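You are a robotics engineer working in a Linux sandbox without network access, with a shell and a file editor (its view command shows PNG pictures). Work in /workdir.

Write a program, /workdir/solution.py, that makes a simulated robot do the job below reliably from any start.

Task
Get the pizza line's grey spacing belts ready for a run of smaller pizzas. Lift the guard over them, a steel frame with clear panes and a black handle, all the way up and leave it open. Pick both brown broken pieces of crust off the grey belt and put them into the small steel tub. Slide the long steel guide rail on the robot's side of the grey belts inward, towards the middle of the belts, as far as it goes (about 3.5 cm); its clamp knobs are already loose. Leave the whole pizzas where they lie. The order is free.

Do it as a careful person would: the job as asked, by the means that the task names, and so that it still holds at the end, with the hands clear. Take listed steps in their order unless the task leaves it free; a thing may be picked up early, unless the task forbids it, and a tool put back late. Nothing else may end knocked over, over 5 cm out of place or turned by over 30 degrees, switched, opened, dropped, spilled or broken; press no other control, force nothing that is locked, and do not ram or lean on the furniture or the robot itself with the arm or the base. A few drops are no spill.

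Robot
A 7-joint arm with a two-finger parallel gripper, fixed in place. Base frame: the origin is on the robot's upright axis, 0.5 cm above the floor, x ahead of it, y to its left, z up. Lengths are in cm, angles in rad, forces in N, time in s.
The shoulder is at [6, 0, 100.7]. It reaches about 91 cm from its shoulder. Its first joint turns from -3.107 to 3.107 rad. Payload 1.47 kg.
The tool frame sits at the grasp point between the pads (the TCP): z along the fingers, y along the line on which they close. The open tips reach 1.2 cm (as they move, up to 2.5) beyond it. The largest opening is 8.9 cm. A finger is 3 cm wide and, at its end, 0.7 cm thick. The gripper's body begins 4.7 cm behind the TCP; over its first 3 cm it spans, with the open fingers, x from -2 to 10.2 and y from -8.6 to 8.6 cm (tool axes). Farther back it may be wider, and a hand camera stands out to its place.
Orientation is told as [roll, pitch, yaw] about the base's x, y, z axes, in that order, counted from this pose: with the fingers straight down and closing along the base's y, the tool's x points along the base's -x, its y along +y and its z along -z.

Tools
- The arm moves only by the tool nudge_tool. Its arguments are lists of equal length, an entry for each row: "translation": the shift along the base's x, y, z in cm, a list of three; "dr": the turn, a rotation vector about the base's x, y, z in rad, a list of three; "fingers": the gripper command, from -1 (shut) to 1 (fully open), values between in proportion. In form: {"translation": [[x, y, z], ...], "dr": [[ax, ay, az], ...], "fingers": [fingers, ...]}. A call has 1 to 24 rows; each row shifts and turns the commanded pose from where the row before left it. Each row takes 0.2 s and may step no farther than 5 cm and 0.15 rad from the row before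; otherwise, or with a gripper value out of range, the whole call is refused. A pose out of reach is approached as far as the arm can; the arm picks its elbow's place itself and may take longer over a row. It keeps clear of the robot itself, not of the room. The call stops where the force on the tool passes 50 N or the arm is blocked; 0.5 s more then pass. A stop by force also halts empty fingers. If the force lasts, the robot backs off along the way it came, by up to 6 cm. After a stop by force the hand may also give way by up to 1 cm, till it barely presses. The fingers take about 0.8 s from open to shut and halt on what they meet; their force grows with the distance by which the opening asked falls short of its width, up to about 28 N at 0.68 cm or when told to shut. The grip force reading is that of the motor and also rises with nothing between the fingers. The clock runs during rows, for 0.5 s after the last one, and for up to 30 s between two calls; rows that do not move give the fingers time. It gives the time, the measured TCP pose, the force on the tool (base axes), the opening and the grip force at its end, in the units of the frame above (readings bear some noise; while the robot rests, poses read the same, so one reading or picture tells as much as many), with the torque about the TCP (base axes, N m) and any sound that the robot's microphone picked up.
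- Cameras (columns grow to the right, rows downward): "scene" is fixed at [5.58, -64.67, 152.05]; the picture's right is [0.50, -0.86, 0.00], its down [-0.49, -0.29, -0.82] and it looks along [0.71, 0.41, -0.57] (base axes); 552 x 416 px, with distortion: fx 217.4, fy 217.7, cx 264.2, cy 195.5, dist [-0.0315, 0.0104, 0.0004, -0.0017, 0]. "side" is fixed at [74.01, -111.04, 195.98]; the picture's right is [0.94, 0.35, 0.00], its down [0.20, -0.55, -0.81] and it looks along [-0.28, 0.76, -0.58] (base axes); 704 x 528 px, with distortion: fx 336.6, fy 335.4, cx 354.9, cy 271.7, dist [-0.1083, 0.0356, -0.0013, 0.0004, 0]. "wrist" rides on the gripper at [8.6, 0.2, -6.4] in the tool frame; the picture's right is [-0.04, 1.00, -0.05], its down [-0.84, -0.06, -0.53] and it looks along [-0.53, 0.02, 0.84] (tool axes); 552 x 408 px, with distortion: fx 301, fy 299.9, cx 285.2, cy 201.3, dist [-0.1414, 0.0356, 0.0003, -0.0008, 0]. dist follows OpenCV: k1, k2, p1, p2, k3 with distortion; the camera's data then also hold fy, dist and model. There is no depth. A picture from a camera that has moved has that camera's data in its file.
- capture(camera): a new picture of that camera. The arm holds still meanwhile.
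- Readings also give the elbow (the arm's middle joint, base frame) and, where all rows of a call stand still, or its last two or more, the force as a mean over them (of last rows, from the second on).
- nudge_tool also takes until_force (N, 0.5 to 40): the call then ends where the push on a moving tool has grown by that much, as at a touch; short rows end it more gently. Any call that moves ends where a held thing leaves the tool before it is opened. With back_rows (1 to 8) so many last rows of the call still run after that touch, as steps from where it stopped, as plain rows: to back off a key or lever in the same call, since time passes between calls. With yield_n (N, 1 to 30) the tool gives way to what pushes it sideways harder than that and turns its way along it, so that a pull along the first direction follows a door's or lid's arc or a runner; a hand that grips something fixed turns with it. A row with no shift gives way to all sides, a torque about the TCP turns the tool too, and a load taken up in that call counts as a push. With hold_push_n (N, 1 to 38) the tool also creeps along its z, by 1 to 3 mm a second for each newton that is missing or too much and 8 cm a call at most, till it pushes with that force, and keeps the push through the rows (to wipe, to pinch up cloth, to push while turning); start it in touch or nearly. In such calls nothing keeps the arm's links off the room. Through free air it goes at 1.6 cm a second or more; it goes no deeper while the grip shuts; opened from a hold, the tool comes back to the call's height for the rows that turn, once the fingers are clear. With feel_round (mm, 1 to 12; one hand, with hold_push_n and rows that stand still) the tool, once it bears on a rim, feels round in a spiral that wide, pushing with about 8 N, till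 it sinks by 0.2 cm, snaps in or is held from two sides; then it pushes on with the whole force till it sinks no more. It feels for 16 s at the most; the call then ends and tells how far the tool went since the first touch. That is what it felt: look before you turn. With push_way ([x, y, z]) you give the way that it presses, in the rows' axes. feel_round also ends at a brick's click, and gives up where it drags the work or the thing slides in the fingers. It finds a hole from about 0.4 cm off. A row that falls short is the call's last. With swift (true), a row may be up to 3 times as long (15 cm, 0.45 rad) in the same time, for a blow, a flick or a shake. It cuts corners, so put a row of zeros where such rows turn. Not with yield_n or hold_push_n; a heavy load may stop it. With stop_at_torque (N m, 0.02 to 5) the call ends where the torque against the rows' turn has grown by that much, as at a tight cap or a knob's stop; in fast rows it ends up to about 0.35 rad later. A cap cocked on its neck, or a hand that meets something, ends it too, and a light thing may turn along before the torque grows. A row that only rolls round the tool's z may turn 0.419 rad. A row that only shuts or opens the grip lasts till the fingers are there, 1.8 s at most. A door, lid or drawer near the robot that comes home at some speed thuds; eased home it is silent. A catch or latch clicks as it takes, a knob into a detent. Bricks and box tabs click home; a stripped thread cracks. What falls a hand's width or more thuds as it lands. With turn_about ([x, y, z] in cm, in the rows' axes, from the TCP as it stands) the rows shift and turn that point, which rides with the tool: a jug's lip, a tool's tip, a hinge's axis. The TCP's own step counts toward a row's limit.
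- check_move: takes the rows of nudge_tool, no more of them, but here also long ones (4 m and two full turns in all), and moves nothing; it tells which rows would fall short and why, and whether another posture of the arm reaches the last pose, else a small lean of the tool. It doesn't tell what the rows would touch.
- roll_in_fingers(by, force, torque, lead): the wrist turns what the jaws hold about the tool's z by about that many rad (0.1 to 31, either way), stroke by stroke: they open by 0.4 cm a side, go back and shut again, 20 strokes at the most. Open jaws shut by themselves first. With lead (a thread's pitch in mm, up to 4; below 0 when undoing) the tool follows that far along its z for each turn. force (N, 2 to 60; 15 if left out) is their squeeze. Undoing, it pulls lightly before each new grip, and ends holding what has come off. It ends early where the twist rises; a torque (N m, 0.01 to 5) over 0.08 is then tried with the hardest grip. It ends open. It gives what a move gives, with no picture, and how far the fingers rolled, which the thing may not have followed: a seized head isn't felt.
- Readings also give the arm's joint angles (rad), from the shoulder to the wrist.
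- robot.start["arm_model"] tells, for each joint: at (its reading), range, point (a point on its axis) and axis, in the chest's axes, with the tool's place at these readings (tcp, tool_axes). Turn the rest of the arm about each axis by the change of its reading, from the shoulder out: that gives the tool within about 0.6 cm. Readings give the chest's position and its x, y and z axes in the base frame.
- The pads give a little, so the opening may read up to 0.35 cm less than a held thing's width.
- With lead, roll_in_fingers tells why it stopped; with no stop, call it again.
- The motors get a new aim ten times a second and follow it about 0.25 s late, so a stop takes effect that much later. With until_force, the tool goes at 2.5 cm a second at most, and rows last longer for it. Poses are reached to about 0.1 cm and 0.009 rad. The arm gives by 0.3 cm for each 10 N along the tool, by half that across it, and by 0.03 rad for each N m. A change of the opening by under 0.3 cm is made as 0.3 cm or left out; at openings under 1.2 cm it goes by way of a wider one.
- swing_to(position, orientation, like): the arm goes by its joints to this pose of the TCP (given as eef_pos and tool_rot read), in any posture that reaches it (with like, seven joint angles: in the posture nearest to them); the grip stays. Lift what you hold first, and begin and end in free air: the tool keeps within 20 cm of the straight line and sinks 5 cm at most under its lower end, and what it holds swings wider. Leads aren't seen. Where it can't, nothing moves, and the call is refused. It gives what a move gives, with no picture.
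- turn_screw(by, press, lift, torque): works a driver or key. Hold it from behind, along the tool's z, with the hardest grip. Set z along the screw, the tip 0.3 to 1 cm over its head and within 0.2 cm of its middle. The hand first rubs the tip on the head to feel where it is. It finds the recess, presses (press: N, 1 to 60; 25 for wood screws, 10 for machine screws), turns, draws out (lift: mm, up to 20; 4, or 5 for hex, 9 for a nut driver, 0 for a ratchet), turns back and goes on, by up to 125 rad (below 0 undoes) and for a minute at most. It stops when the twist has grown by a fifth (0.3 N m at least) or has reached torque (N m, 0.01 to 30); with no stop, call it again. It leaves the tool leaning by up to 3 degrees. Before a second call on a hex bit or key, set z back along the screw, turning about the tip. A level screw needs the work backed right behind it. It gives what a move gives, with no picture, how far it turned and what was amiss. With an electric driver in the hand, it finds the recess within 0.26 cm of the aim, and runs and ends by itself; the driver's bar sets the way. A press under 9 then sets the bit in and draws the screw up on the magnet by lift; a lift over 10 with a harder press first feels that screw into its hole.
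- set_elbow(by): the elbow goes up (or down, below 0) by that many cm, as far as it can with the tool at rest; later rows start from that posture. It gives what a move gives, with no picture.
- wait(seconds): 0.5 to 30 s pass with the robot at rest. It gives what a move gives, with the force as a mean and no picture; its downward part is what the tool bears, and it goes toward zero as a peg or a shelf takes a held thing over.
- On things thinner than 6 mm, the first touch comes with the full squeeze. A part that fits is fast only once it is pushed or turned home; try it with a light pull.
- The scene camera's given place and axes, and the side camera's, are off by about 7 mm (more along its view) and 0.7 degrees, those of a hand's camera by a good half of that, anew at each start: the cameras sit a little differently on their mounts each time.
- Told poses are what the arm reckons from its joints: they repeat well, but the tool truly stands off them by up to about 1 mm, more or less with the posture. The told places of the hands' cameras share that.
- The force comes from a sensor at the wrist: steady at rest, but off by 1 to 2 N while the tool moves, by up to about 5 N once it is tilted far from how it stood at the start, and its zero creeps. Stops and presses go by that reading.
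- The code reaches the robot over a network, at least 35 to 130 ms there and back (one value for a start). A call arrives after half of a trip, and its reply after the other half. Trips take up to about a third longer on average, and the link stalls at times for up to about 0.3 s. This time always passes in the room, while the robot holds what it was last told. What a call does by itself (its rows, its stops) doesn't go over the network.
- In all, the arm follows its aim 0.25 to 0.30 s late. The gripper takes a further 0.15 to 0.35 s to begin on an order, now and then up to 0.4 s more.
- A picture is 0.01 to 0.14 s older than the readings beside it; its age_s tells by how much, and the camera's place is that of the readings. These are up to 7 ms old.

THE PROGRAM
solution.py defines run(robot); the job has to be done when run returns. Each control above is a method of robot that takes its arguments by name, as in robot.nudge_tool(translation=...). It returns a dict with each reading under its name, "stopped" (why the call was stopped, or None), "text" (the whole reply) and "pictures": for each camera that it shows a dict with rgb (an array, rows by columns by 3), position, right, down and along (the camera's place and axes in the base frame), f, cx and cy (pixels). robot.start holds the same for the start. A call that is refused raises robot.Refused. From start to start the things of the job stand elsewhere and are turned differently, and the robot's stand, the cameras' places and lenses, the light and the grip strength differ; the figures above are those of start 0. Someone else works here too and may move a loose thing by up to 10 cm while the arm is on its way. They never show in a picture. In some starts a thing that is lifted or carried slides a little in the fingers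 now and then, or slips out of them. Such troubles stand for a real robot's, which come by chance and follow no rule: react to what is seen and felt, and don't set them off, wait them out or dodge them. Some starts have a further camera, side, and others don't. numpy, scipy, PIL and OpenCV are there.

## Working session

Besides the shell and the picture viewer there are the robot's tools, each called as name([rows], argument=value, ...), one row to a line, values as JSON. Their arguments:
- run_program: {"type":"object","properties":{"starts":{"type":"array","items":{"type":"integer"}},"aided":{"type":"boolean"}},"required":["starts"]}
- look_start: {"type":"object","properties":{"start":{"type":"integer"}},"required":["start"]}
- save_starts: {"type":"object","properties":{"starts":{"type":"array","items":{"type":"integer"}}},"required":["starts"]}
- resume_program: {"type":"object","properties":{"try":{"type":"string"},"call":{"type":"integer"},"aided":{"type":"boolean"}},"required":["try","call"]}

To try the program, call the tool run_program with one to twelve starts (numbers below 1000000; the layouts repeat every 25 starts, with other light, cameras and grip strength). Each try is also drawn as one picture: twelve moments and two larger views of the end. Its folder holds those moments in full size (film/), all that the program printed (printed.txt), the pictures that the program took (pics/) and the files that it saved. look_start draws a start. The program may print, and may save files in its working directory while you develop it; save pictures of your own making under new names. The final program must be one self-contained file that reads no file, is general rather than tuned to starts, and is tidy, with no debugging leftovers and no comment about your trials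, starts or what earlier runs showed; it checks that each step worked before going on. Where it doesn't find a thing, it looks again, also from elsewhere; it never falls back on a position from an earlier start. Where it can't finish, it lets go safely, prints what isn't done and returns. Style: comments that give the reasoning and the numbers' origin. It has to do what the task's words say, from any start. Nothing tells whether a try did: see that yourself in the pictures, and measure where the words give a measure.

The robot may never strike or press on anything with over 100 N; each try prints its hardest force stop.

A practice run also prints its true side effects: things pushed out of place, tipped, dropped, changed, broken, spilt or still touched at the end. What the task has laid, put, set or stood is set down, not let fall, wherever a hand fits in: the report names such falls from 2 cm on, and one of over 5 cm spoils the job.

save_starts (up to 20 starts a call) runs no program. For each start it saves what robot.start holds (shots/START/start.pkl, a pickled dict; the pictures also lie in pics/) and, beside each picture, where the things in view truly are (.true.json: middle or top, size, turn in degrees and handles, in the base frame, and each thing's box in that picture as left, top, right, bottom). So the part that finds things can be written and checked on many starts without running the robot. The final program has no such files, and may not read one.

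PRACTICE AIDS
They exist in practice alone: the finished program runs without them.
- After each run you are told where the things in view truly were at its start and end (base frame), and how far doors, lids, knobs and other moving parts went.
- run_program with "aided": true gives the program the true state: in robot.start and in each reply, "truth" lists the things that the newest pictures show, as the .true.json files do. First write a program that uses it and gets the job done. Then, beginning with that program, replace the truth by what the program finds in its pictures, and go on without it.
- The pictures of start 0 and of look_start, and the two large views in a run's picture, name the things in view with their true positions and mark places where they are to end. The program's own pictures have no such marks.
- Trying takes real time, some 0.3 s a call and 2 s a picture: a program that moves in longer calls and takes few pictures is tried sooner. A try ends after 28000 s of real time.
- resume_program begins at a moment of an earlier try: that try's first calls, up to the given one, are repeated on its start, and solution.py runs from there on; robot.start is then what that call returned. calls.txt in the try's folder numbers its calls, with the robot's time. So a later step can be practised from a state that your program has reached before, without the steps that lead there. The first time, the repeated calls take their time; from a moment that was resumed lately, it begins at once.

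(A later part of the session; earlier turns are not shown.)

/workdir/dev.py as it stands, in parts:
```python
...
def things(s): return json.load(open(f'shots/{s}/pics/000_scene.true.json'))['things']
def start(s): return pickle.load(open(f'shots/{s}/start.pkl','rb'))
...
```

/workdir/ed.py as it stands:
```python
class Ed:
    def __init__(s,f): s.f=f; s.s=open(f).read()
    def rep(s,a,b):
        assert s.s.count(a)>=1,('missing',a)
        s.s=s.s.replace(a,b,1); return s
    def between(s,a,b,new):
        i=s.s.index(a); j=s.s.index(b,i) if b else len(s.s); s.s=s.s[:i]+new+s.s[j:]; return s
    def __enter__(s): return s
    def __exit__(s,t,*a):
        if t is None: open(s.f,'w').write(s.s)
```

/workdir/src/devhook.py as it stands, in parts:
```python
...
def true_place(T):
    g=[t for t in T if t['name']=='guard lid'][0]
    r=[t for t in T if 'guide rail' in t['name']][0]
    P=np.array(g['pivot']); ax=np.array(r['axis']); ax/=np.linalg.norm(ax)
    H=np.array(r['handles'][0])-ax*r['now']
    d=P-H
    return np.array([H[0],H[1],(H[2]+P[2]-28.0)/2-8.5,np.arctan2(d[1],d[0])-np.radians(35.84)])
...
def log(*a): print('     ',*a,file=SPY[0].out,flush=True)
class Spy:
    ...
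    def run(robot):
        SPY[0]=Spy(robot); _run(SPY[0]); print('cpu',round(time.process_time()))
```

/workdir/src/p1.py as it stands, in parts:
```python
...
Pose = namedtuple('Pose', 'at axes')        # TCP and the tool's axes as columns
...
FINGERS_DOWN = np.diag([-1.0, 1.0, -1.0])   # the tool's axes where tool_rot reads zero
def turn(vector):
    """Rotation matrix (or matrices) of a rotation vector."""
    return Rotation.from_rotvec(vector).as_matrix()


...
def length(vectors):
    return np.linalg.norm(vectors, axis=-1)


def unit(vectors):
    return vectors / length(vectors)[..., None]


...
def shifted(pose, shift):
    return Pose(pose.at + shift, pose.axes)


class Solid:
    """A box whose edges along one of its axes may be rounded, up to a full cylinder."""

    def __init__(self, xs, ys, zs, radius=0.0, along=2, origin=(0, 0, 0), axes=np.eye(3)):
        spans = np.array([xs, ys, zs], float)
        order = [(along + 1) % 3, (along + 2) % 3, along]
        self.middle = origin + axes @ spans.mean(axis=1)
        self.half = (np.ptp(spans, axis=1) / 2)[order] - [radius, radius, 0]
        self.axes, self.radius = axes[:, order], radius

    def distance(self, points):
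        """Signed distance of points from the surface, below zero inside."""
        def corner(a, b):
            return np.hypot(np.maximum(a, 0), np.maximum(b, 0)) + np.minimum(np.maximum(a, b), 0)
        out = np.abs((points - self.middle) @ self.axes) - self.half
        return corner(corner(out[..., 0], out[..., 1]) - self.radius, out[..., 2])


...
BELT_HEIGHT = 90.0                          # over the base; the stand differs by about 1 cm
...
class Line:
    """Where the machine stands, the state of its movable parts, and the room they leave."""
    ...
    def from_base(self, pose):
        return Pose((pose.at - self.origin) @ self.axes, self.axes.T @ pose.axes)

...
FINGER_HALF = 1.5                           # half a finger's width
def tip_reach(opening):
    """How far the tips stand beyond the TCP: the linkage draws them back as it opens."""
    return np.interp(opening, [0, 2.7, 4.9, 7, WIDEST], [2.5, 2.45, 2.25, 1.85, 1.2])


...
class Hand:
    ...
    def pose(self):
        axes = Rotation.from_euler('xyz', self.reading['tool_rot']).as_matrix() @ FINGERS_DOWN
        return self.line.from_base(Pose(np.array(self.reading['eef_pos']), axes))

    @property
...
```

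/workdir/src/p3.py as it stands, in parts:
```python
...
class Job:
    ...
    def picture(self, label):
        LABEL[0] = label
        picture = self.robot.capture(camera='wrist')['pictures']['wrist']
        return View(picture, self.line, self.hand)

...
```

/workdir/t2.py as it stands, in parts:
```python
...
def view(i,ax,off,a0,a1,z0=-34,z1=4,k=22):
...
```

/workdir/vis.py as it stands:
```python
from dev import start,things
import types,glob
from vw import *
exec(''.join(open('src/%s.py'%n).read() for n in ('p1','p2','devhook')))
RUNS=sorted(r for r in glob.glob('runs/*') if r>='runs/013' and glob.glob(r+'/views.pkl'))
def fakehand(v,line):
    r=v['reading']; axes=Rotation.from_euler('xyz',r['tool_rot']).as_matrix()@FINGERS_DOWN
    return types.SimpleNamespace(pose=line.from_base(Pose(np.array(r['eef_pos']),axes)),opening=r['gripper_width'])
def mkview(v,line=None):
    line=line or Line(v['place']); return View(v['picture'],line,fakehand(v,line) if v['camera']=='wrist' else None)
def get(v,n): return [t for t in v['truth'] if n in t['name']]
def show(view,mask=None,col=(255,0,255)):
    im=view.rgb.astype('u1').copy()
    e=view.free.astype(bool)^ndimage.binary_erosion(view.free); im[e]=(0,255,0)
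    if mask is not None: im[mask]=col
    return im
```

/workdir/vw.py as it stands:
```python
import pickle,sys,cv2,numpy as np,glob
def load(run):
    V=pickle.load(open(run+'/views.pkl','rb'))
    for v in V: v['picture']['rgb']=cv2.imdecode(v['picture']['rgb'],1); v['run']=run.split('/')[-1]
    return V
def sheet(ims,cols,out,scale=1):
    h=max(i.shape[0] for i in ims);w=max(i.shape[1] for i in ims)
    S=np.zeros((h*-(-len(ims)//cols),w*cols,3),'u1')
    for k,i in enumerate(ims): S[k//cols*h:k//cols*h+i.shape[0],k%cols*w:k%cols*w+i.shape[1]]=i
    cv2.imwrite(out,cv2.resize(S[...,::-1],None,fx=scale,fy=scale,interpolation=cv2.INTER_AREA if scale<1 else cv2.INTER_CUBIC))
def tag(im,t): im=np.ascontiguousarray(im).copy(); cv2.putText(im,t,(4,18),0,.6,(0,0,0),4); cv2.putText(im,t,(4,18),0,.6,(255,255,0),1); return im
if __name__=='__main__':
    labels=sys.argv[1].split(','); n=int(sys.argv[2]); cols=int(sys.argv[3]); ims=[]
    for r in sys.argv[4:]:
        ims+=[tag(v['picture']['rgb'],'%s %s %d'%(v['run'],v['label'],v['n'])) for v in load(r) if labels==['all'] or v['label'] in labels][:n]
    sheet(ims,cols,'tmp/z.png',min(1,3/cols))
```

View /workdir/tmp/z.png

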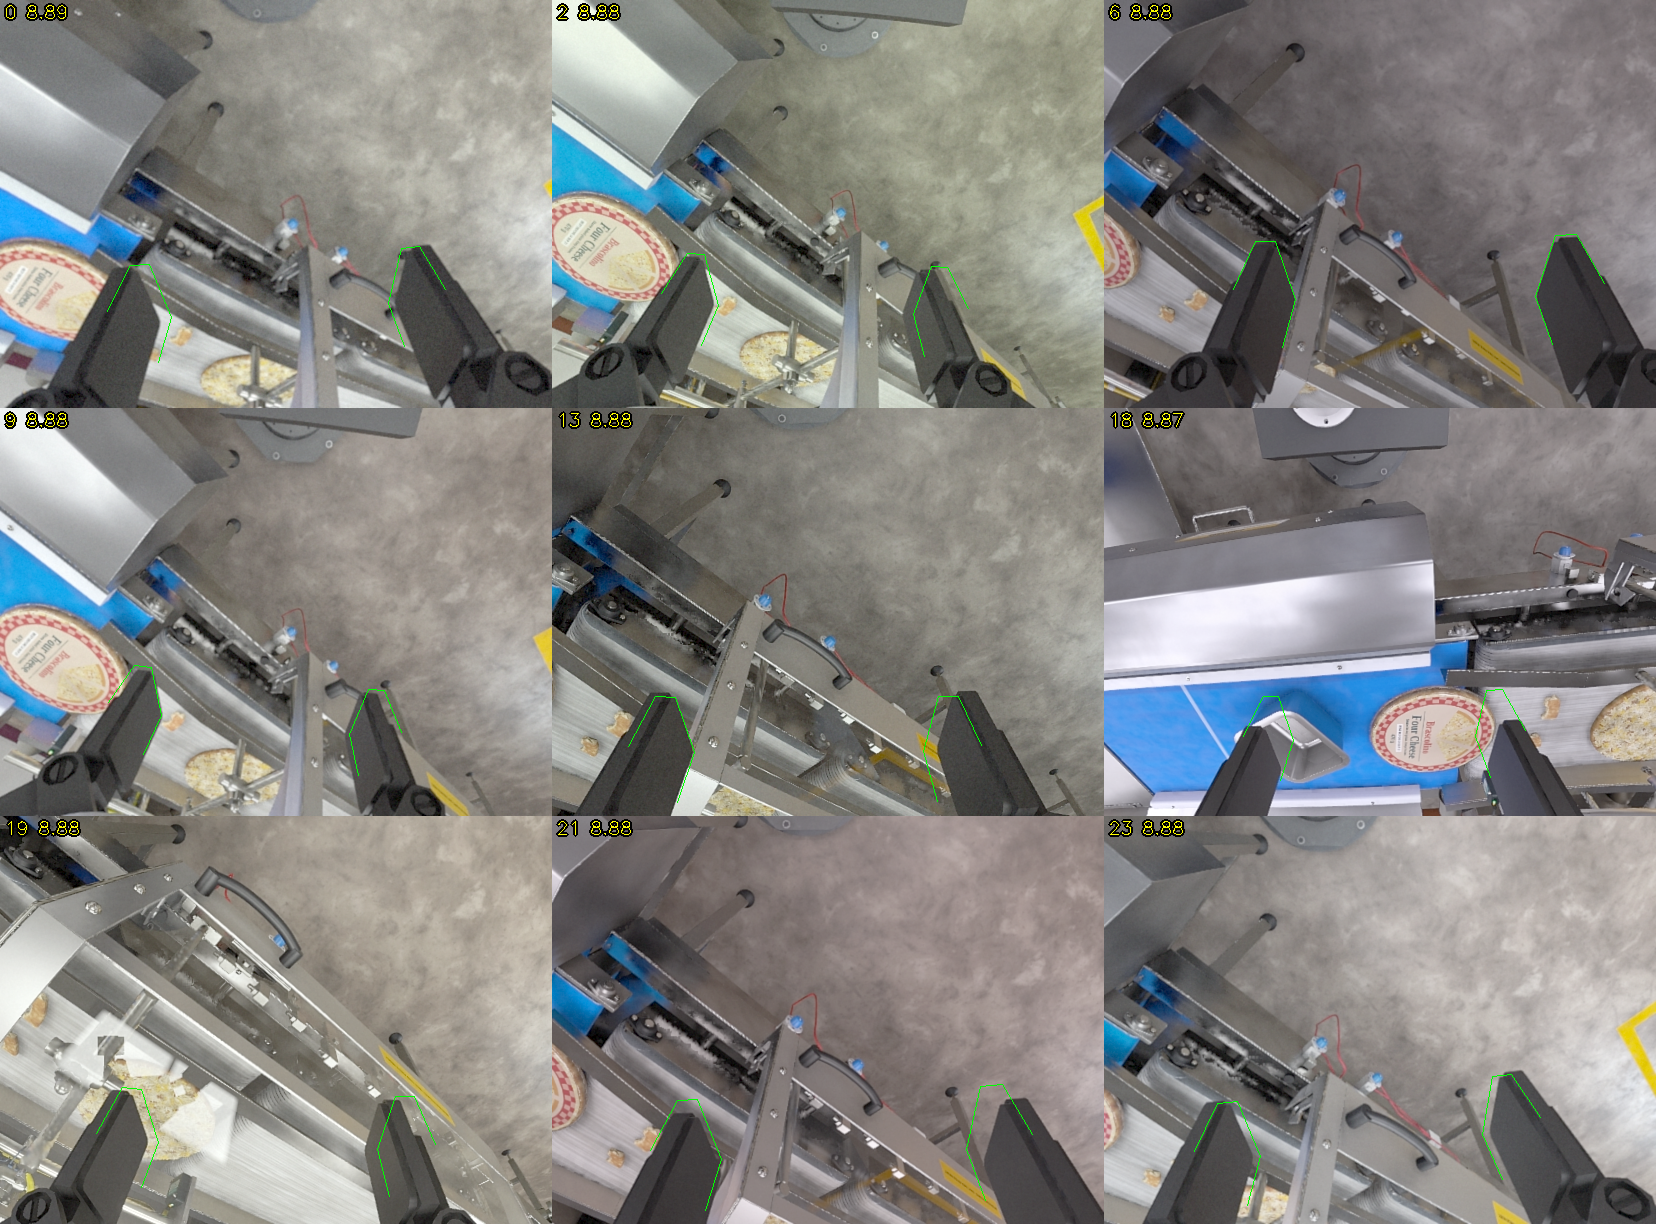

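```bash
cd /workdir && cat > src/p2.py <<'E'


# -------------------------------------------------------------------------------------- seeing

class View:
    """A picture with its camera; points are given in the line's frame.

    For the hand's camera, reading is the arm's last one and lens_error (tool axes) says how far
    the camera sits from its told place.
    """

    def __init__(self, picture, line, reading=None, lens_error=np.zeros(3)):
        self.picture, self.line, self.reading = picture, line, reading
        self.in_base = Pose(np.array(picture['position']),
                            np.array([picture[axis] for axis in ('right', 'down', 'along')]).T)
        self.matrix = np.array([[picture['f'], 0, picture['cx']],
                                [0, picture.get('fy', picture['f']), picture['cy']], [0, 0, 1.0]])
        self.distortion = np.array(picture.get('dist', np.zeros(5)), float)
        rgb = cv2.GaussianBlur(np.asarray(picture['rgb'], np.float32), (0, 0), 0.8)
        red, green, blue = np.moveaxis(rgb, -1, 0)
        # Ratios do not change with the light; the offsets keep the grain of dark places out.
        self.light = np.log(rgb.max(axis=2) + 10)
        self.warmth = (red - blue) / (red + blue + 30)      # steel 0, blue belt -0.7, crust 0.4
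        self.yellow = (green - blue) / (green + blue + 30)
        self.free = np.zeros(red.shape, np.uint8)           # where the room is to be seen
        self.free[2:-2, 2:-2] = 1
        if reading is not None:
            self.in_base = shifted(self.in_base, tool_pose(reading).axes @ lens_error)
            self.opening = reading['gripper_width']

    @property
    def pose(self):
        return self.line.from_base(self.in_base)

    def on_tool(self, points):
        tool = self.line.from_base(tool_pose(self.reading))
        return tool.at + points @ tool.axes.T

    def cover_fingers(self):
        tip = tip_reach(self.opening) + 0.2
        for side, part in itertools.product((-1, 1), (((tip, 1.0), (-1.5, 1.7)), ((-1.4, 2.3), (-6, 7)))):
            corners = np.array([(x, side * (self.opening / 2 + y), z) for x in (-1.6, 1.6)
                                for z, thickness in part for y in (-0.2, thickness)])
            outline = cv2.convexHull(np.int32(self.pixels(self.on_tool(corners))))
            cv2.fillConvexPoly(self.free, outline, 0)
        return self

    def pixels(self, points):
        """Where points show; those behind the camera or far aside land outside the picture."""
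        local = (points - self.pose.at) @ self.pose.axes
        depth = np.maximum(local[..., 2], length(local[..., :2]) / 2.5)
        x, y = local[..., 0] / depth, local[..., 1] / depth
        k1, k2, p1, p2, k3 = self.distortion
        r2 = x * x + y * y
        gain = 1 + r2 * (k1 + r2 * (k2 + r2 * k3)) + 2 * (p2 * x + p1 * y)
        bent = np.stack([x * gain + p2 * r2, y * gain + p1 * r2], axis=-1)
        return bent * np.diag(self.matrix)[:2] + self.matrix[:2, 2]

    def rays(self, mask):
        """Directions, in the base frame, of the pixels of a mask."""
        pixels = np.argwhere(mask)[:, None, ::-1].astype(float)
        if not len(pixels):
            return np.zeros((0, 3))
        flat = cv2.undistortPointsIter(pixels, self.matrix, self.distortion, None, None,
                                       (cv2.TERM_CRITERIA_COUNT, 30, 0))[:, 0]
        return np.c_[flat, np.ones(len(flat))] @ self.in_base.axes.T

    def sample(self, image, points):
        """The image's values at points; NaN where they are out of sight."""
        where = np.moveaxis(self.pixels(points), -1, 0)[::-1]
        return ndimage.map_coordinates(np.where(self.free, image, np.nan), where, order=1, cval=np.nan)


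def search(score, guess, spans, steps):
    """The parameters that score best on a grid round a guess and on two finer ones; the score."""
    spans, steps = np.array(spans, float), np.array(steps, float)
    for _ in range(3):
        offsets = np.meshgrid(*map(np.arange, -spans, spans + steps / 2, steps))
        grid = guess + np.stack(offsets, axis=-1).reshape(-1, len(guess))
        scores = np.concatenate([score(part) for part in np.array_split(grid, 1 + len(grid) // 1000)])
        guess, spans, steps = grid[np.argmax(scores)], steps, steps / 3
    return guess, scores.max()


def find_lens_error(views):
    """How far the hand's camera sits from its told place, by the black fingertips' outline."""
    def contrast(errors, view):
        pad, tip, pairs = view.opening / 2, tip_reach(view.opening), []
        for side in (-1, 1):
            corners = np.array([(FINGER_HALF, pad + 0.7, tip - 2), (FINGER_HALF, pad + 0.7, tip),
                                (FINGER_HALF, pad, tip), (-FINGER_HALF, pad, tip),
                                (-FINGER_HALF, pad, tip - 2)]) * [1, side, 1]
            points = view.on_tool(corners[:-1] + np.diff(corners, axis=0) * [[[0.25]], [[0.5]], [[0.75]]])
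            outward = side * unit(np.cross(points[1] - points[0], points - view.pose.at))
            pairs += [[points + outward * reach, points - outward * reach] for reach in (0.05, 0.15)]
        points = np.moveaxis(pairs, 1, 0).reshape(2, 1, -1, 3)
        outside, inside = view.sample(view.light, points - (view.on_tool(errors) - view.on_tool(0 * X))[:, None])
        return np.nan_to_num(np.tanh(outside - inside)).mean(axis=1)

    return search(lambda errors: np.mean([contrast(errors, view) for view in views], axis=0),
                  np.zeros(3), [1.8] * 3, [0.2] * 3)
E
python3 - <<'E'
from ed import Ed
with Ed('/workdir/src/p1.py') as e:
    e.rep('''class Solid:''','''def tool_pose(reading):
    """The pose that a reading tells, in the base frame."""
    axes = Rotation.from_euler('xyz', reading['tool_rot']).as_matrix() @ FINGERS_DOWN
    return Pose(np.array(reading['eef_pos']), axes)


class Solid:''')
    e.rep('''        axes = Rotation.from_euler('xyz', self.reading['tool_rot']).as_matrix() @ FINGERS_DOWN
        return self.line.from_base(Pose(np.array(self.reading['eef_pos']), axes))
''','''        return self.line.from_base(tool_pose(self.reading))
''')
with Ed('/workdir/vis.py') as e:
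    e.between('def fakehand','def get','''def mkview(v,line=None,err=np.zeros(3),cover=True):
    line=line or Line(v['place']); w=View(v['picture'],line,v['reading'],err)
    return w.cover_fingers() if cover else w
''')
    e.rep("view.rgb.astype('u1').copy()","view.picture['rgb'].copy()")
E
cat > t14.py <<'E'
from vis import *
ims=[];E=[]
for s in range(25):
    d=start(s); line=Line([0,0,0,0]); w=View(d['pictures']['wrist'],line,d); t0=time.time()
    e,sc=find_lens_error([w]); print(s,e,round(sc,2),round(time.time()-t0,2)); E.append(e)
    if s not in (0,2,6,13,18,21): continue
    w=View(d['pictures']['wrist'],line,d,e).cover_fingers()
    im=(255*(show(w)/255)**0.6).astype('u1')
    o=w.opening; t=tip_reach(o)
    for sd in (-1,1):
        P=np.array([(1.5,sd*(o/2+.7),t-2),(1.5,sd*(o/2+.7),t),(1.5,sd*o/2,t),(-1.5,sd*o/2,t),(-1.5,sd*o/2,t-2)])
        cv2.polylines(im,[np.int32(w.pixels(w.on_tool(P)).round())],False,(255,0,0))
    ims.append(tag(im[180:],'%d %.2f'%(s,o)))
print(np.mean(E,0),np.std(E,0))
sheet(ims,2,'tmp/z.png',1.4)
E
OMP_NUM_THREADS=1 python3 t14.py
```

```text
0 [-1.6  1.8  1. ] 0.2 0.07
1 [ 1.38  0.27 -1.76] 0.22 0.06
2 [-1.78  1.78  0.31] 0.22 0.06
3 [-1.67  1.71 -0.47] 0.27 0.06
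4 [-1.62  1.6  -1.8 ] 0.31 0.06
5 [-1.82  1.82 -0.71] 0.35 0.06
6 [-1.64  1.56 -0.73] 0.2 0.06
7 [0.27 1.84 1.91] 0.25 0.06
8 [-0.82  1.78  0.93] 0.27 0.08
9 [-1.22 -1.62  1.42] 0.21 0.06
10 [-1.2   1.6   0.47] 0.26 0.06
11 [-1.8  -1.64  1.76] 0.21 0.06
12 [ 0.89  0.09 -1.49] 0.26 0.08
13 [-1.89  1.2   1.42] 0.19 0.06
14 [-1.69  1.69  1.8 ] 0.28 0.06
15 [-1.16  1.62 -0.8 ] 0.19 0.06
16 [-1.93 -1.69  1.82] 0.23 0.06
17 [-1.2  -1.8  -0.56] 0.18 0.08
18 [-1.31 -1.27  1.33] 0.21 0.06
19 [-0.87  0.36 -2.  ] 0.24 0.06
20 [-1.29  1.47  1.36] 0.23 0.06
21 [-1.33  1.27  1.18] 0.27 0.06
22 [-1.71  1.76  0.98] 0.29 0.06
23 [-1.73  1.58  1.73] 0.22 0.06
24 [-1.64 -1.62  1.18] 0.23 0.08
[-1.22  0.69  0.41] [0.83 1.37 1.27]
```

View /workdir/tmp/z.png

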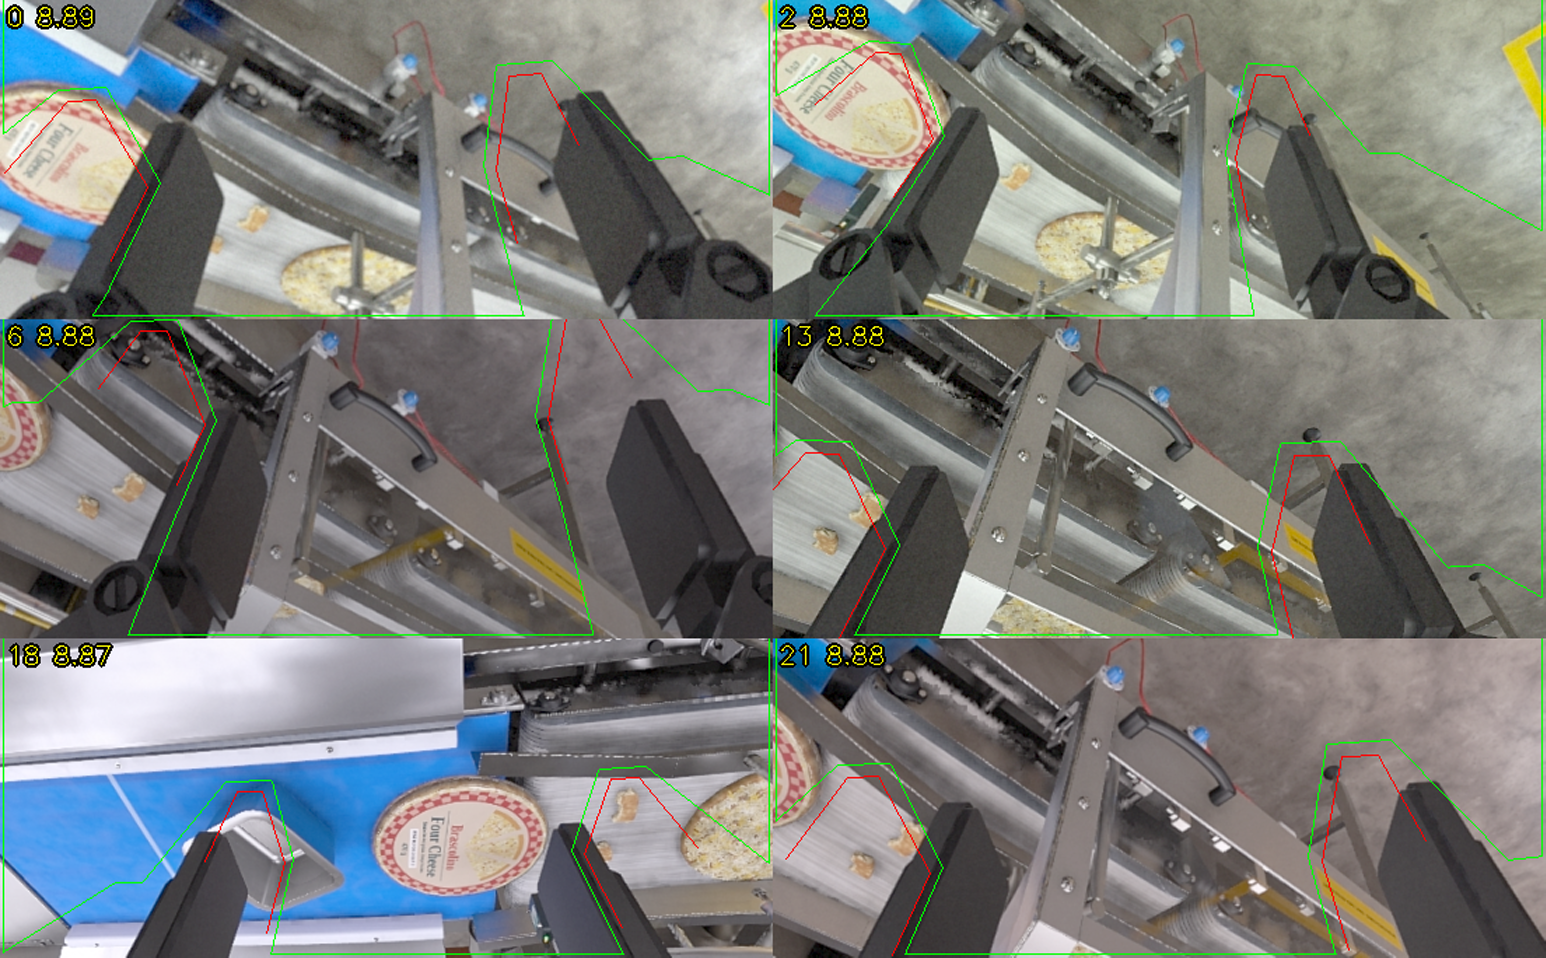

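```bash
cd /workdir && sed -i 's/np.cross(points\[1\] - points\[0\], points - view.pose.at)/np.cross(points - view.pose.at, points[1] - points[0])/' src/p2.py && OMP_NUM_THREADS=1 python3 t14.py
```

```text
0 [-0.64  0.07  0.71] 0.7 0.07
1 [0.07 0.24 0.33] 0.7 0.05
2 [ 0.42  0.38 -0.27] 0.6 0.05
3 [0.13 0.13 0.64] 0.73 0.06
4 [-0.04 -0.13  0.27] 0.75 0.05
5 [-0.47 -0.16  0.38] 0.76 0.06
6 [ 0.04 -0.02  0.07] 0.58 0.06
7 [-0.42  0.02  0.87] 0.74 0.06
8 [ 0.56 -0.18 -0.33] 0.7 0.08
9 [ 0.47  0.11 -0.27] 0.6 0.06
10 [ 0.42 -0.18 -0.67] 0.63 0.06
11 [-0.36  0.27  0.58] 0.69 0.06
12 [-0.38  0.07 -0.22] 0.77 0.07
13 [-0.71 -0.24  0.49] 0.66 0.05
14 [ 0.02 -0.02  0.02] 0.61 0.05
15 [-0.22 -0.44  0.84] 0.62 0.06
16 [-0.4   0.16  0.24] 0.61 0.05
17 [-0.07  0.36 -0.29] 0.6 0.07
18 [-0.11  0.04  1.62] 0.64 0.05
19 [ 0.2   0.49 -0.04] 0.68 0.06
20 [-0.16 -0.13  0.29] 0.72 0.06
21 [-0.22 -0.29  0.82] 0.66 0.05
22 [ 0.18  0.16 -0.56] 0.57 0.06
23 [-0.58 -0.    0.53] 0.65 0.05
24 [-0.44 -0.09  0.27] 0.64 0.07
[-0.11  0.02  0.25] [0.35 0.22 0.52]
```

View /workdir/tmp/z.png

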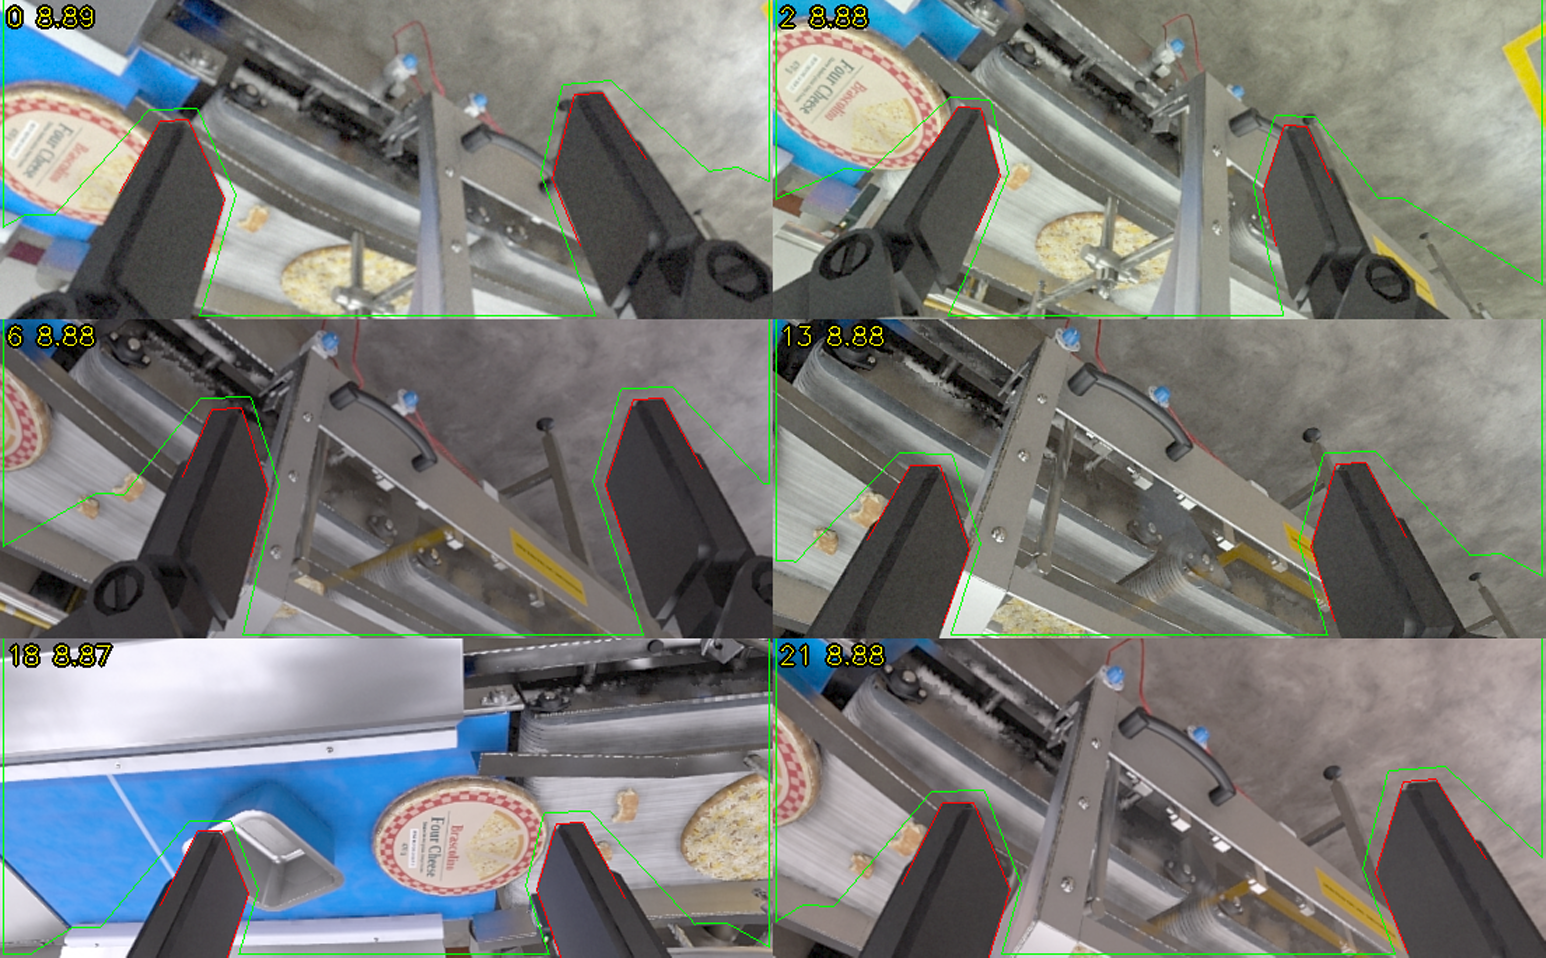

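```bash
cd /workdir && python3 - <<'E'
from ed import Ed
with Ed('/workdir/src/p2.py') as e:
    e.between('class View:','    @property','''class View:
    """A picture with its camera; points are given in the line's frame.

    For the hand's camera, reading is the arm's last one. Once it is known how far that camera
    sits from its told place (lens_error, in tool axes), the fingers are left out of the picture.
    """

    def __init__(self, picture, line, reading=None, lens_error=None):
        self.line, self.reading = line, reading
        self.in_base = Pose(np.array(picture['position']),
                            np.array([picture[axis] for axis in ('right', 'down', 'along')]).T)
        self.matrix = np.array([[picture['f'], 0, picture['cx']],
                                [0, picture.get('fy', picture['f']), picture['cy']], [0, 0, 1.0]])
        self.distortion = np.array(picture.get('dist', np.zeros(5)), float)
        rgb = cv2.GaussianBlur(np.asarray(picture['rgb'], np.float32), (0, 0), 0.8)
        red, green, blue = np.moveaxis(rgb, -1, 0)
        # Ratios do not change with the light; the offsets keep the grain of dark places out.
        self.light = np.log(rgb.max(axis=2) + 10)
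        self.warmth = (red - blue) / (red + blue + 30)      # steel 0, blue belt -0.7, crust 0.4
        self.redness = (red - green) / (red + green + 30)
        self.free = np.zeros(red.shape, np.uint8)           # where the room is to be seen
        self.free[2:-2, 2:-2] = 1
        if lens_error is not None:
            self.in_base = shifted(self.in_base, tool_pose(reading).axes @ lens_error)
            self.cover_fingers(reading['gripper_width'])

''')
    e.between('    def cover_fingers','    def pixels','''    def cover_fingers(self, opening):
        finger, linkage = ((tip_reach(opening) + 0.2, 1), (-1.5, 1.7)), ((-1.4, 2.3), (-6, 7))
        for side, part in itertools.product((-1, 1), (finger, linkage)):
            corners = np.array([(x, side * (opening / 2 + y), z) for x in (-1.6, 1.6)
                                for z, thickness in part for y in (-0.2, thickness)])
            outline = cv2.convexHull(np.int32(self.pixels(self.on_tool(corners))))
            cv2.fillConvexPoly(self.free, outline, 0)

''')
    e.between('def find_lens_error',None,'''def find_lens_error(view):
    """How far the hand's camera sits from its told place, by the open fingertips' outline."""
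    pad, tip = view.reading['gripper_width'] / 2, tip_reach(view.reading['gripper_width'])
    outside, inside = [], []
    for side in (-1, 1):
        corners = np.array([(1, pad + 0.7, tip - 2), (1, pad + 0.7, tip), (1, pad, tip),
                            (-1, pad, tip), (-1, pad, tip - 2)]) * [FINGER_HALF, side, 1]
        for first, second in zip(view.on_tool(corners), view.on_tool(corners[1:])):
            outward = side * unit(np.cross(first - view.pose.at, second - first))
            for part, reach in itertools.product((0.25, 0.5, 0.75), (0.05, 0.15)):
                outside.append(first + (second - first) * part + outward * reach)
                inside.append(first + (second - first) * part - outward * reach)

    def contrast(errors):
        shifts = (view.on_tool(errors) - view.on_tool(np.zeros(3)))[:, None]
        step = view.sample(view.light, outside - shifts) - view.sample(view.light, inside - shifts)
        return np.nan_to_num(np.tanh(step)).mean(axis=1)

    error, score = search(contrast, np.zeros(3), [2.4] * 3, [0.2] * 3)
    return error if score > 0.4 else None   # black on grey gives 0.65, a chance match 0.3


def belt_outline(view):
    """Rays to the outline of the blue belt: the largest blue patch, across its pale seam."""
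    blue = view.warmth < BLUE
    patches, _ = ndimage.label(ndimage.binary_dilation(ndimage.binary_opening(blue), iterations=5))
    belt = patches == 1 + np.argmax(np.bincount(patches.ravel(), minlength=2)[1:])
    return view.rays(belt & (view.free > 0) & ndimage.binary_dilation(blue) & ~ndimage.binary_erosion(blue))


def belt_margins(view, rays, place):
    """How far inside the blue belt's near side, far side and end rays pass, were the line there.

    A side is bounded by the foot of its white guide or by the guide's top, whichever hides more.
    """
    axes = turn(Z * place[3])
    eye, rays = (view.in_base.at - place[:3]) @ axes, rays @ axes
    foot, top = (eye + rays * (z - eye[2]) / np.minimum(rays[:, 2:], -0.05) for z in (0, GUIDE_TOP))
    return np.array([np.minimum(foot[:, 0], top[:, 0]) - BLUE_NEAR,
                     BLUE_FAR - np.maximum(foot[:, 0], top[:, 0]), BLUE_END - foot[:, 1]])


def guess_place(view):
    """The line's place by one picture: the turn at which the belt's outline fits best."""
    rays, best = belt_outline(view), (0, None)
    for angle in np.radians(np.arange(0, 360, 1.5)) if len(rays) else ():
        margins = belt_margins(view, rays, np.array([0, 0, BELT_HEIGHT, angle]))
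        near, far, end = np.percentile(margins, 1, axis=1)
        place = np.r_[turn(Z * angle) @ [(near - far) / 2, -end, BELT_HEIGHT], angle]
        fitting = (np.abs(belt_margins(view, rays, place).min(axis=0)) < 2).sum()
        if near > far and fitting > best[0]:        # the robot stands on the near side
            best = fitting, place
    return best[1]


def fit_place(views, place, height_known):
    """The line's place, fitted to the belt's outline; None unless both sides and the end match."""
    outlines = [(view, belt_outline(view)) for view in views]

    def margins(place):
        return np.hstack([belt_margins(view, rays, place) for view, rays in outlines])

    def misfit(place):
        return np.r_[margins(place).min(axis=0), [0.1 * (place[2] - BELT_HEIGHT)] * height_known]

    for tolerance in (2, 1, 0.5, 0.25):     # the outlines of tub and pizza must not pull
        place = least_squares(misfit, place, loss='arctan', f_scale=tolerance, x_scale=[1, 1, 1, 0.02]).x
    fitting = (np.abs(margins(place)) < 0.5) & (margins(place).min(axis=0) > -0.5)
    return place, fitting.sum(axis=1)
''')
    e.rep('class View:','''BLUE = -0.35            # warmth half way between the blue belt and steel
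BLUE_NEAR, BLUE_FAR, BLUE_END, GUIDE_TOP = -5.0, 39.0, -30.0, 3.9


class View:''')
with Ed('/workdir/vis.py') as e:
    e.between('def mkview','def get','''LE={}
def lens(run):
    if run not in LE:
        V=load('runs/'+run); c=[v for v in V if v['reading']['gripper_width']>4.5 and v['camera']=='wrist']
        E=[find_lens_error(View(v['picture'],Line([0,0,0,0]),v['reading'])) for v in c[:1]]
        s=int(run.split('start')[1])
        if s<25: d=start(s); E=[find_lens_error(View(d['pictures']['wrist'],Line([0,0,0,0]),d))]
        LE[run]=E[0]
    return LE[run]
def mkview(v,line=None,err=None):
    line=line or Line(v['place']); w=View(v['picture'],line,v['reading'],lens(v['run']) if err is None else err); w.picture=v['picture']; return w
def perr(p,true,at=(10,-20,0)):
    A,B=Line(p),Line(true); return np.r_[(A.origin+A.axes@at-B.origin)@B.axes-at,np.degrees((p[3]-true[3]+np.pi)%(2*np.pi)-np.pi)]
''')
E
cat > t15.py <<'E'
from vis import *
import vis
for r in RUNS:
    V=load(r); out=[]
    S=[v for v in V if v['label']=='survey']
    if not S: continue
    for err in (np.zeros(3),None):
        W=[mkview(v,err=err) for v in S]; p,n=fit_place(W,S[0]['place']+[1,1,.5,.02],0); out+=[perr(p,S[0]['place'])]
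    print(r[5:],lens(V[0]['run']),*out,n)
    for w in W:
        m=belt_margins(w,belt_outline(w),S[0]['place']); print('      ',w.pose.at,np.array([np.median(a[(abs(a)<1)&(m.min(0)>-1)]) for a in m]))
E
OMP_NUM_THREADS=1 python3 t15.py
```

```text
013_start0 [-0.64  0.07  0.71] [-0.45  0.56  0.76  0.71] [-0.22  0.56 -0.03  0.6 ] [ 754 1059  119]
       [ -6.99 -43.6   45.13] [ 0.34 -0.15 -0.73]
       [-13.15 -52.68  41.21] [ 0.14 -0.35 -0.75]
013_start18 [-0.11  0.04  1.62] [ 7.49  3.4  -5.32 -1.45] [-0.32 -0.06 -0.12  0.07] [1094 1065  195]
       [ -9.41 -49.03  43.19] [-0.21  0.38  0.1 ]
       [-12.88 -59.16  38.78] [-0.37  0.36  0.24]
013_start19 [ 0.2   0.49 -0.04] [-0.06  0.17 -0.39 -0.02] [-0.14 -0.33 -0.13 -0.05] [1006 1202  130]
       [ -6.68 -38.39  46.31] [-0.05  0.36  0.38]
       [-15.06 -45.09  42.15] [-0.35  0.22  0.39]
014_start1 [0.07 0.24 0.33] [-0.16  0.38  0.11  0.23] [ 0.19  0.14 -0.06  0.17] [1030 1039  180]
       [ -4.62 -32.17  46.34] [ 0.33 -0.22 -0.15]
       [ -6.01 -50.8   46.29] [ 0.31 -0.33 -0.05]
014_start2 [ 0.42  0.38 -0.27] [-0.01  0.7  -1.16  0.15] [ 0.17  0.37 -0.66  0.05] [968 986 125]
       [ -2.05 -27.57  48.33] [ 0.17  0.4  -0.44]
       [ -2.02 -47.17  48.35] [ 0.33  0.3  -0.04]
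014_start3 [0.13 0.13 0.64] [-0.    0.31  0.3  -0.26] [ 0.54  0.35 -0.02 -0.25] [ 855 1042  140]
       [  2.14 -28.    48.46] [ 0.27 -0.25 -0.34]
       [  1.75 -49.03  48.48] [ 0.36 -0.33  0.19]
014_start32 [0.13 0.02 0.2 ] [-0.19  0.52 -0.32  0.18] [ 0.05  0.46 -0.35  0.17] [1004 1047  253]
       [ -4.39 -26.67  47.08] [ 0.11  0.19 -0.51]
       [ -3.85 -45.28  47.09] [ 0.21  0.08 -0.23]
014_start38 [-0.44 -0.62  0.84] [ 0.01 -0.35  0.96  0.08] [0.17 0.16 0.03 0.32] [ 882 1018  132]
       [  0.57 -25.29  47.85] [ 0.43 -0.5  -0.4 ]
       [  1.31 -46.05  47.68] [ 0.42 -0.44 -0.02]
014_start4 [-0.04 -0.13  0.27] [-0.13 -6.43 -0.07 -0.21] [ 0.    0.37 -0.28 -0.15] [848 924 145]
       [  0.61 -26.9   48.44] [-0.15  0.41 -0.48]
       [  0.68 -47.52  48.45] [-0.03  0.29  0.01]
014_start44 [-0.16 -0.33  0.02] [ 0.13 -0.01 -0.25 -0.16] [-0.    0.27 -0.39  0.02] [697 918 156]
       [ -0.36 -23.98  48.33] [-0.02  0.46 -0.15]
       [  1.03 -44.1   48.35] [ 0.14  0.17 -0.14]
014_start6 [ 0.04 -0.02  0.07] [-0.1  -0.33  0.06  0.15] [-0.02 -0.32  0.04  0.15] [389 967 249]
       [  2.87 -30.84  48.75] [ 0.09 -0.1  -0.18]
       [  1.43 -52.35  48.78] [ 0.1  -0.14  0.34]
```

save_starts(starts=[100,101,102,103,104,105,106,107,108,109,110,111,112,113,114,115,116,117,118,119])

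```text
shots/100: start.pkl, pics/000_scene.true.json, pics/000_wrist.true.json, pics/000_side.true.json
shots/101: start.pkl, pics/000_scene.true.json, pics/000_wrist.true.json, pics/000_side.true.json
shots/102: start.pkl, pics/000_scene.true.json, pics/000_wrist.true.json, pics/000_side.true.json
shots/103: start.pkl, pics/000_scene.true.json, pics/000_wrist.true.json, pics/000_side.true.json
shots/104: start.pkl, pics/000_scene.true.json, pics/000_wrist.true.json, pics/000_side.true.json
shots/105: start.pkl, pics/000_scene.true.json, pics/000_wrist.true.json, pics/000_side.true.json
shots/106: start.pkl, pics/000_scene.true.json, pics/000_wrist.true.json, pics/000_side.true.json
shots/107: start.pkl, pics/000_scene.true.json, pics/000_wrist.true.json, pics/000_side.true.json
shots/108: start.pkl, pics/000_scene.true.json, pics/000_wrist.true.json, pics/000_side.true.json
shots/109: start.pkl, pics/000_scene.true.json, pics/000_wrist.true.json, pics/000_side.true.json
shots/110: start.pkl, pics/000_scene.true.json, pics/000_wrist.true.json, pics/000_side.true.json
shots/111: start.pkl, pics/000_scene.true.json, pics/000_wrist.true.json, pics/000_side.true.json
shots/112: start.pkl, pics/000_scene.true.json, pics/000_wrist.true.json, pics/000_side.true.json
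shots/113: start.pkl, pics/000_scene.true.json, pics/000_wrist.true.json, pics/000_side.true.json
shots/114: start.pkl, pics/000_scene.true.json, pics/000_wrist.true.json, pics/000_side.true.json
shots/115: start.pkl, pics/000_scene.true.json, pics/000_wrist.true.json, pics/000_side.true.json
shots/116: start.pkl, pics/000_scene.true.json, pics/000_wrist.true.json, pics/000_side.true.json
shots/117: start.pkl, pics/000_scene.true.json, pics/000_wrist.true.json, pics/000_side.true.json
shots/118: start.pkl, pics/000_scene.true.json, pics/000_wrist.true.json, pics/000_side.true.json
shots/119: start.pkl, pics/000_scene.true.json, pics/000_wrist.true.json, pics/000_side.true.json
```

save_starts(starts=[120,121,122,123,124,143,144,168,169,193,194,138,163,188,5001,5002,5003,5004,5005,5006])

```text
shots/120: start.pkl, pics/000_scene.true.json, pics/000_wrist.true.json, pics/000_side.true.json
shots/121: start.pkl, pics/000_scene.true.json, pics/000_wrist.true.json, pics/000_side.true.json
shots/122: start.pkl, pics/000_scene.true.json, pics/000_wrist.true.json, pics/000_side.true.json
shots/123: start.pkl, pics/000_scene.true.json, pics/000_wrist.true.json, pics/000_side.true.json
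shots/124: start.pkl, pics/000_scene.true.json, pics/000_wrist.true.json, pics/000_side.true.json
shots/143: start.pkl, pics/000_scene.true.json, pics/000_wrist.true.json, pics/000_side.true.json
shots/144: start.pkl, pics/000_scene.true.json, pics/000_wrist.true.json, pics/000_side.true.json
shots/168: start.pkl, pics/000_scene.true.json, pics/000_wrist.true.json, pics/000_side.true.json
shots/169: start.pkl, pics/000_scene.true.json, pics/000_wrist.true.json, pics/000_side.true.json
shots/193: start.pkl, pics/000_scene.true.json, pics/000_wrist.true.json, pics/000_side.true.json
shots/194: start.pkl, pics/000_scene.true.json, pics/000_wrist.true.json, pics/000_side.true.json
shots/138: start.pkl, pics/000_scene.true.json, pics/000_wrist.true.json, pics/000_side.true.json
shots/163: start.pkl, pics/000_scene.true.json, pics/000_wrist.true.json, pics/000_side.true.json
shots/188: start.pkl, pics/000_scene.true.json, pics/000_wrist.true.json, pics/000_side.true.json
shots/5001: start.pkl, pics/000_scene.true.json, pics/000_wrist.true.json, pics/000_side.true.json
shots/5002: start.pkl, pics/000_scene.true.json, pics/000_wrist.true.json, pics/000_side.true.json
shots/5003: start.pkl, pics/000_scene.true.json, pics/000_wrist.true.json, pics/000_side.true.json
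shots/5004: start.pkl, pics/000_scene.true.json, pics/000_wrist.true.json, pics/000_side.true.json
shots/5005: start.pkl, pics/000_scene.true.json, pics/000_wrist.true.json, pics/000_side.true.json
shots/5006: start.pkl, pics/000_scene.true.json, pics/000_wrist.true.json, pics/000_side.true.json
```

```bash
cd /workdir && python3 - <<'E'
from ed import Ed
with Ed('/workdir/src/p2.py') as e:
    e.rep('-5.0, 39.0, -30.0, 3.9','-4.9, 38.9, -29.85, 3.9')
    e.between('    def misfit(place):',None,'''    def misfit(change):
        return np.r_[margins(place + change).min(axis=0), [0.1 * change[2]] * height_known]

    change = np.zeros(4)
    for tolerance in (1, 0.5, 0.25):        # the outlines of tub and pizza must not pull
        change = least_squares(misfit, change, loss='arctan', f_scale=tolerance,
                               x_scale=[1, 1, 1, 0.02]).x
    found = margins(place + change)
    return place + change, ((np.abs(found) < 0.5) & (found.min(axis=0) > -0.5)).sum(axis=1)
''')
E
cat > t16.py <<'E'
from vis import *
SS=sorted(int(s.split('/')[1]) for s in glob.glob('shots/*'))
R={}
for s in SS:
    d=start(s); T=things(s)+json.load(open(f'shots/{s}/pics/000_side.true.json'))['things']; tp=true_place(T); L=Line([0,0,90,0])
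    W={c:View(d['pictures'][c],L) for c in ('scene','side')}
    e=find_lens_error(View(d['pictures']['wrist'],L,d))
    if e is None: print(s,'nolens')
    else: R.setdefault('lens',[]).append(e)
    R.setdefault('z',[]).append([tp[2]-90])
    for c in W:
        g=guess_place(W[c]); R.setdefault('g'+c,[]).append(perr(g,tp))
        for hk in (0,1000):
            p,n=fit_place([W[c]],g,hk); R.setdefault('f%s%d'%(c,hk),[]).append(perr(p,tp))
        R.setdefault('n'+c,[]).append(n)
    p,n=fit_place(W.values(),g,1000); R.setdefault('both',[]).append(perr(p,tp))
for k,v in R.items(): v=np.array(v); print(k,v.mean(0),v.std(0),v.min(0),v.max(0),np.array(SS)[abs(v).argmax(0)])
E
sed -i 's/^import types,glob/import types,glob,json/' vis.py; OMP_NUM_THREADS=1 python3 t16.py
```

```text
lens [-0.16 -0.02  0.28] [0.33 0.26 0.41] [-0.76 -0.6  -0.67] [0.69 0.67 1.62] [5001  104   18]
z [0.04] [0.5] [-1.] [1.] [14]
gscene [-0.83 -1.75 -0.04 -0.96] [ 9.21  7.5   0.5  17.88] [-42.93 -47.19  -1.   -99.  ] [24.31  2.53  1.   46.1 ] [112  19  14  19]
fscene0 [-1.57 -3.73  3.45  0.04] [ 8.42  9.13 13.3  15.74] [-42.2  -47.57  -6.45 -99.14] [31.64  1.55 78.3  43.8 ] [112  19 144  19]
fscene1000 [-1.59 -2.34  0.36 -0.95] [ 8.12  6.97  0.69 17.56] [-44.06 -44.61  -1.   -97.41] [23.39  2.59  3.71 42.3 ] [112  19 104  19]
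nscene [309.8  269.35  48.58] [108.73 130.12  19.47] [13  0  6] [439 450 103] [117  11 144]
gside [ 0.48  0.19 -0.04 -0.04] [0.99 1.11 0.5  0.91] [-1.75 -2.58 -1.   -3.  ] [3.08 4.5  1.   1.57] [119 169  14 119]
fside0 [ 0.05 -0.76  1.02  0.13] [0.97 0.91 1.02 0.26] [-1.96 -3.95 -1.33 -0.69] [2.73 1.25 3.28 0.62] [5002  119   23  144]
fside1000 [-0.13 -0.23  0.16 -0.02] [0.78 0.93 0.49 0.47] [-1.8  -2.84 -0.88 -1.6 ] [1.87 2.06 1.25 1.15] [5002  168  143  119]
nside [358.34 191.85  67.86] [ 83.81 101.96  12.8 ] [132   9  27] [533 424  89] [5003  123   10]
both [-0.22 -0.27  0.18  0.06] [0.67 1.05 0.72 0.42] [-2.08 -2.86 -1.98 -0.73] [1.1  3.61 2.09 1.53] [104 169 104 110]
```

```bash
cd /workdir && cat > t17.py <<'E'
from vis import *
SS=sorted(int(s.split('/')[1]) for s in glob.glob('shots/*'))
ims=[]
for s in SS:
    d=start(s); T=things(s)+json.load(open(f'shots/{s}/pics/000_side.true.json'))['things']; tp=true_place(T); L=Line([0,0,90,0])
    w=View(d['pictures']['scene'],L); w.picture=d['pictures']['scene']; g=guess_place(w); p,n=fit_place([w],g,1000); e=perr(p,tp)
    if abs(e).max()>3:
        print(s,perr(g,tp),e,n); b=w.warmth<BLUE
        ims.append(tag(show(w,b^ndimage.binary_erosion(b)),str(s)))
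sheet(ims[:12],4,'tmp/z.png',.8)
E
OMP_NUM_THREADS=1 python3 t17.py
```

```text
4 [-1.43 -2.16 -0.1   0.49] [-1.82 -3.49  0.69  0.04] [315 189  38]
19 [ 24.31 -47.19   0.   -99.  ] [ 23.39 -44.61  -0.01 -97.41] [ 23 106   6]
104 [-1.24  0.26 -0.1   1.99] [-4.31 -4.9   3.71  1.07] [317 353  37]
112 [-42.93 -28.28  -0.8   46.1 ] [-44.06 -25.67  -0.79  41.24] [13 88 13]
114 [-40.14 -17.51  -1.    32.97] [-39.99 -17.29  -1.    29.71] [28 67 21]
124 [ 0.21 -1.17 -0.8  -0.09] [-0.81 -3.25  0.46 -0.28] [306 402  50]
144 [ 21.17 -15.2    0.   -76.5 ] [  8.2  -20.6    0.   -78.95] [ 24   0 103]
168 [-4.97 -3.67  1.    0.5 ] [-3.97 -3.94  0.72  0.58] [281 193  42]
194 [-30.39 -13.83  -0.    43.5 ] [-14.06   0.87   0.    42.3 ] [59  0 33]
```

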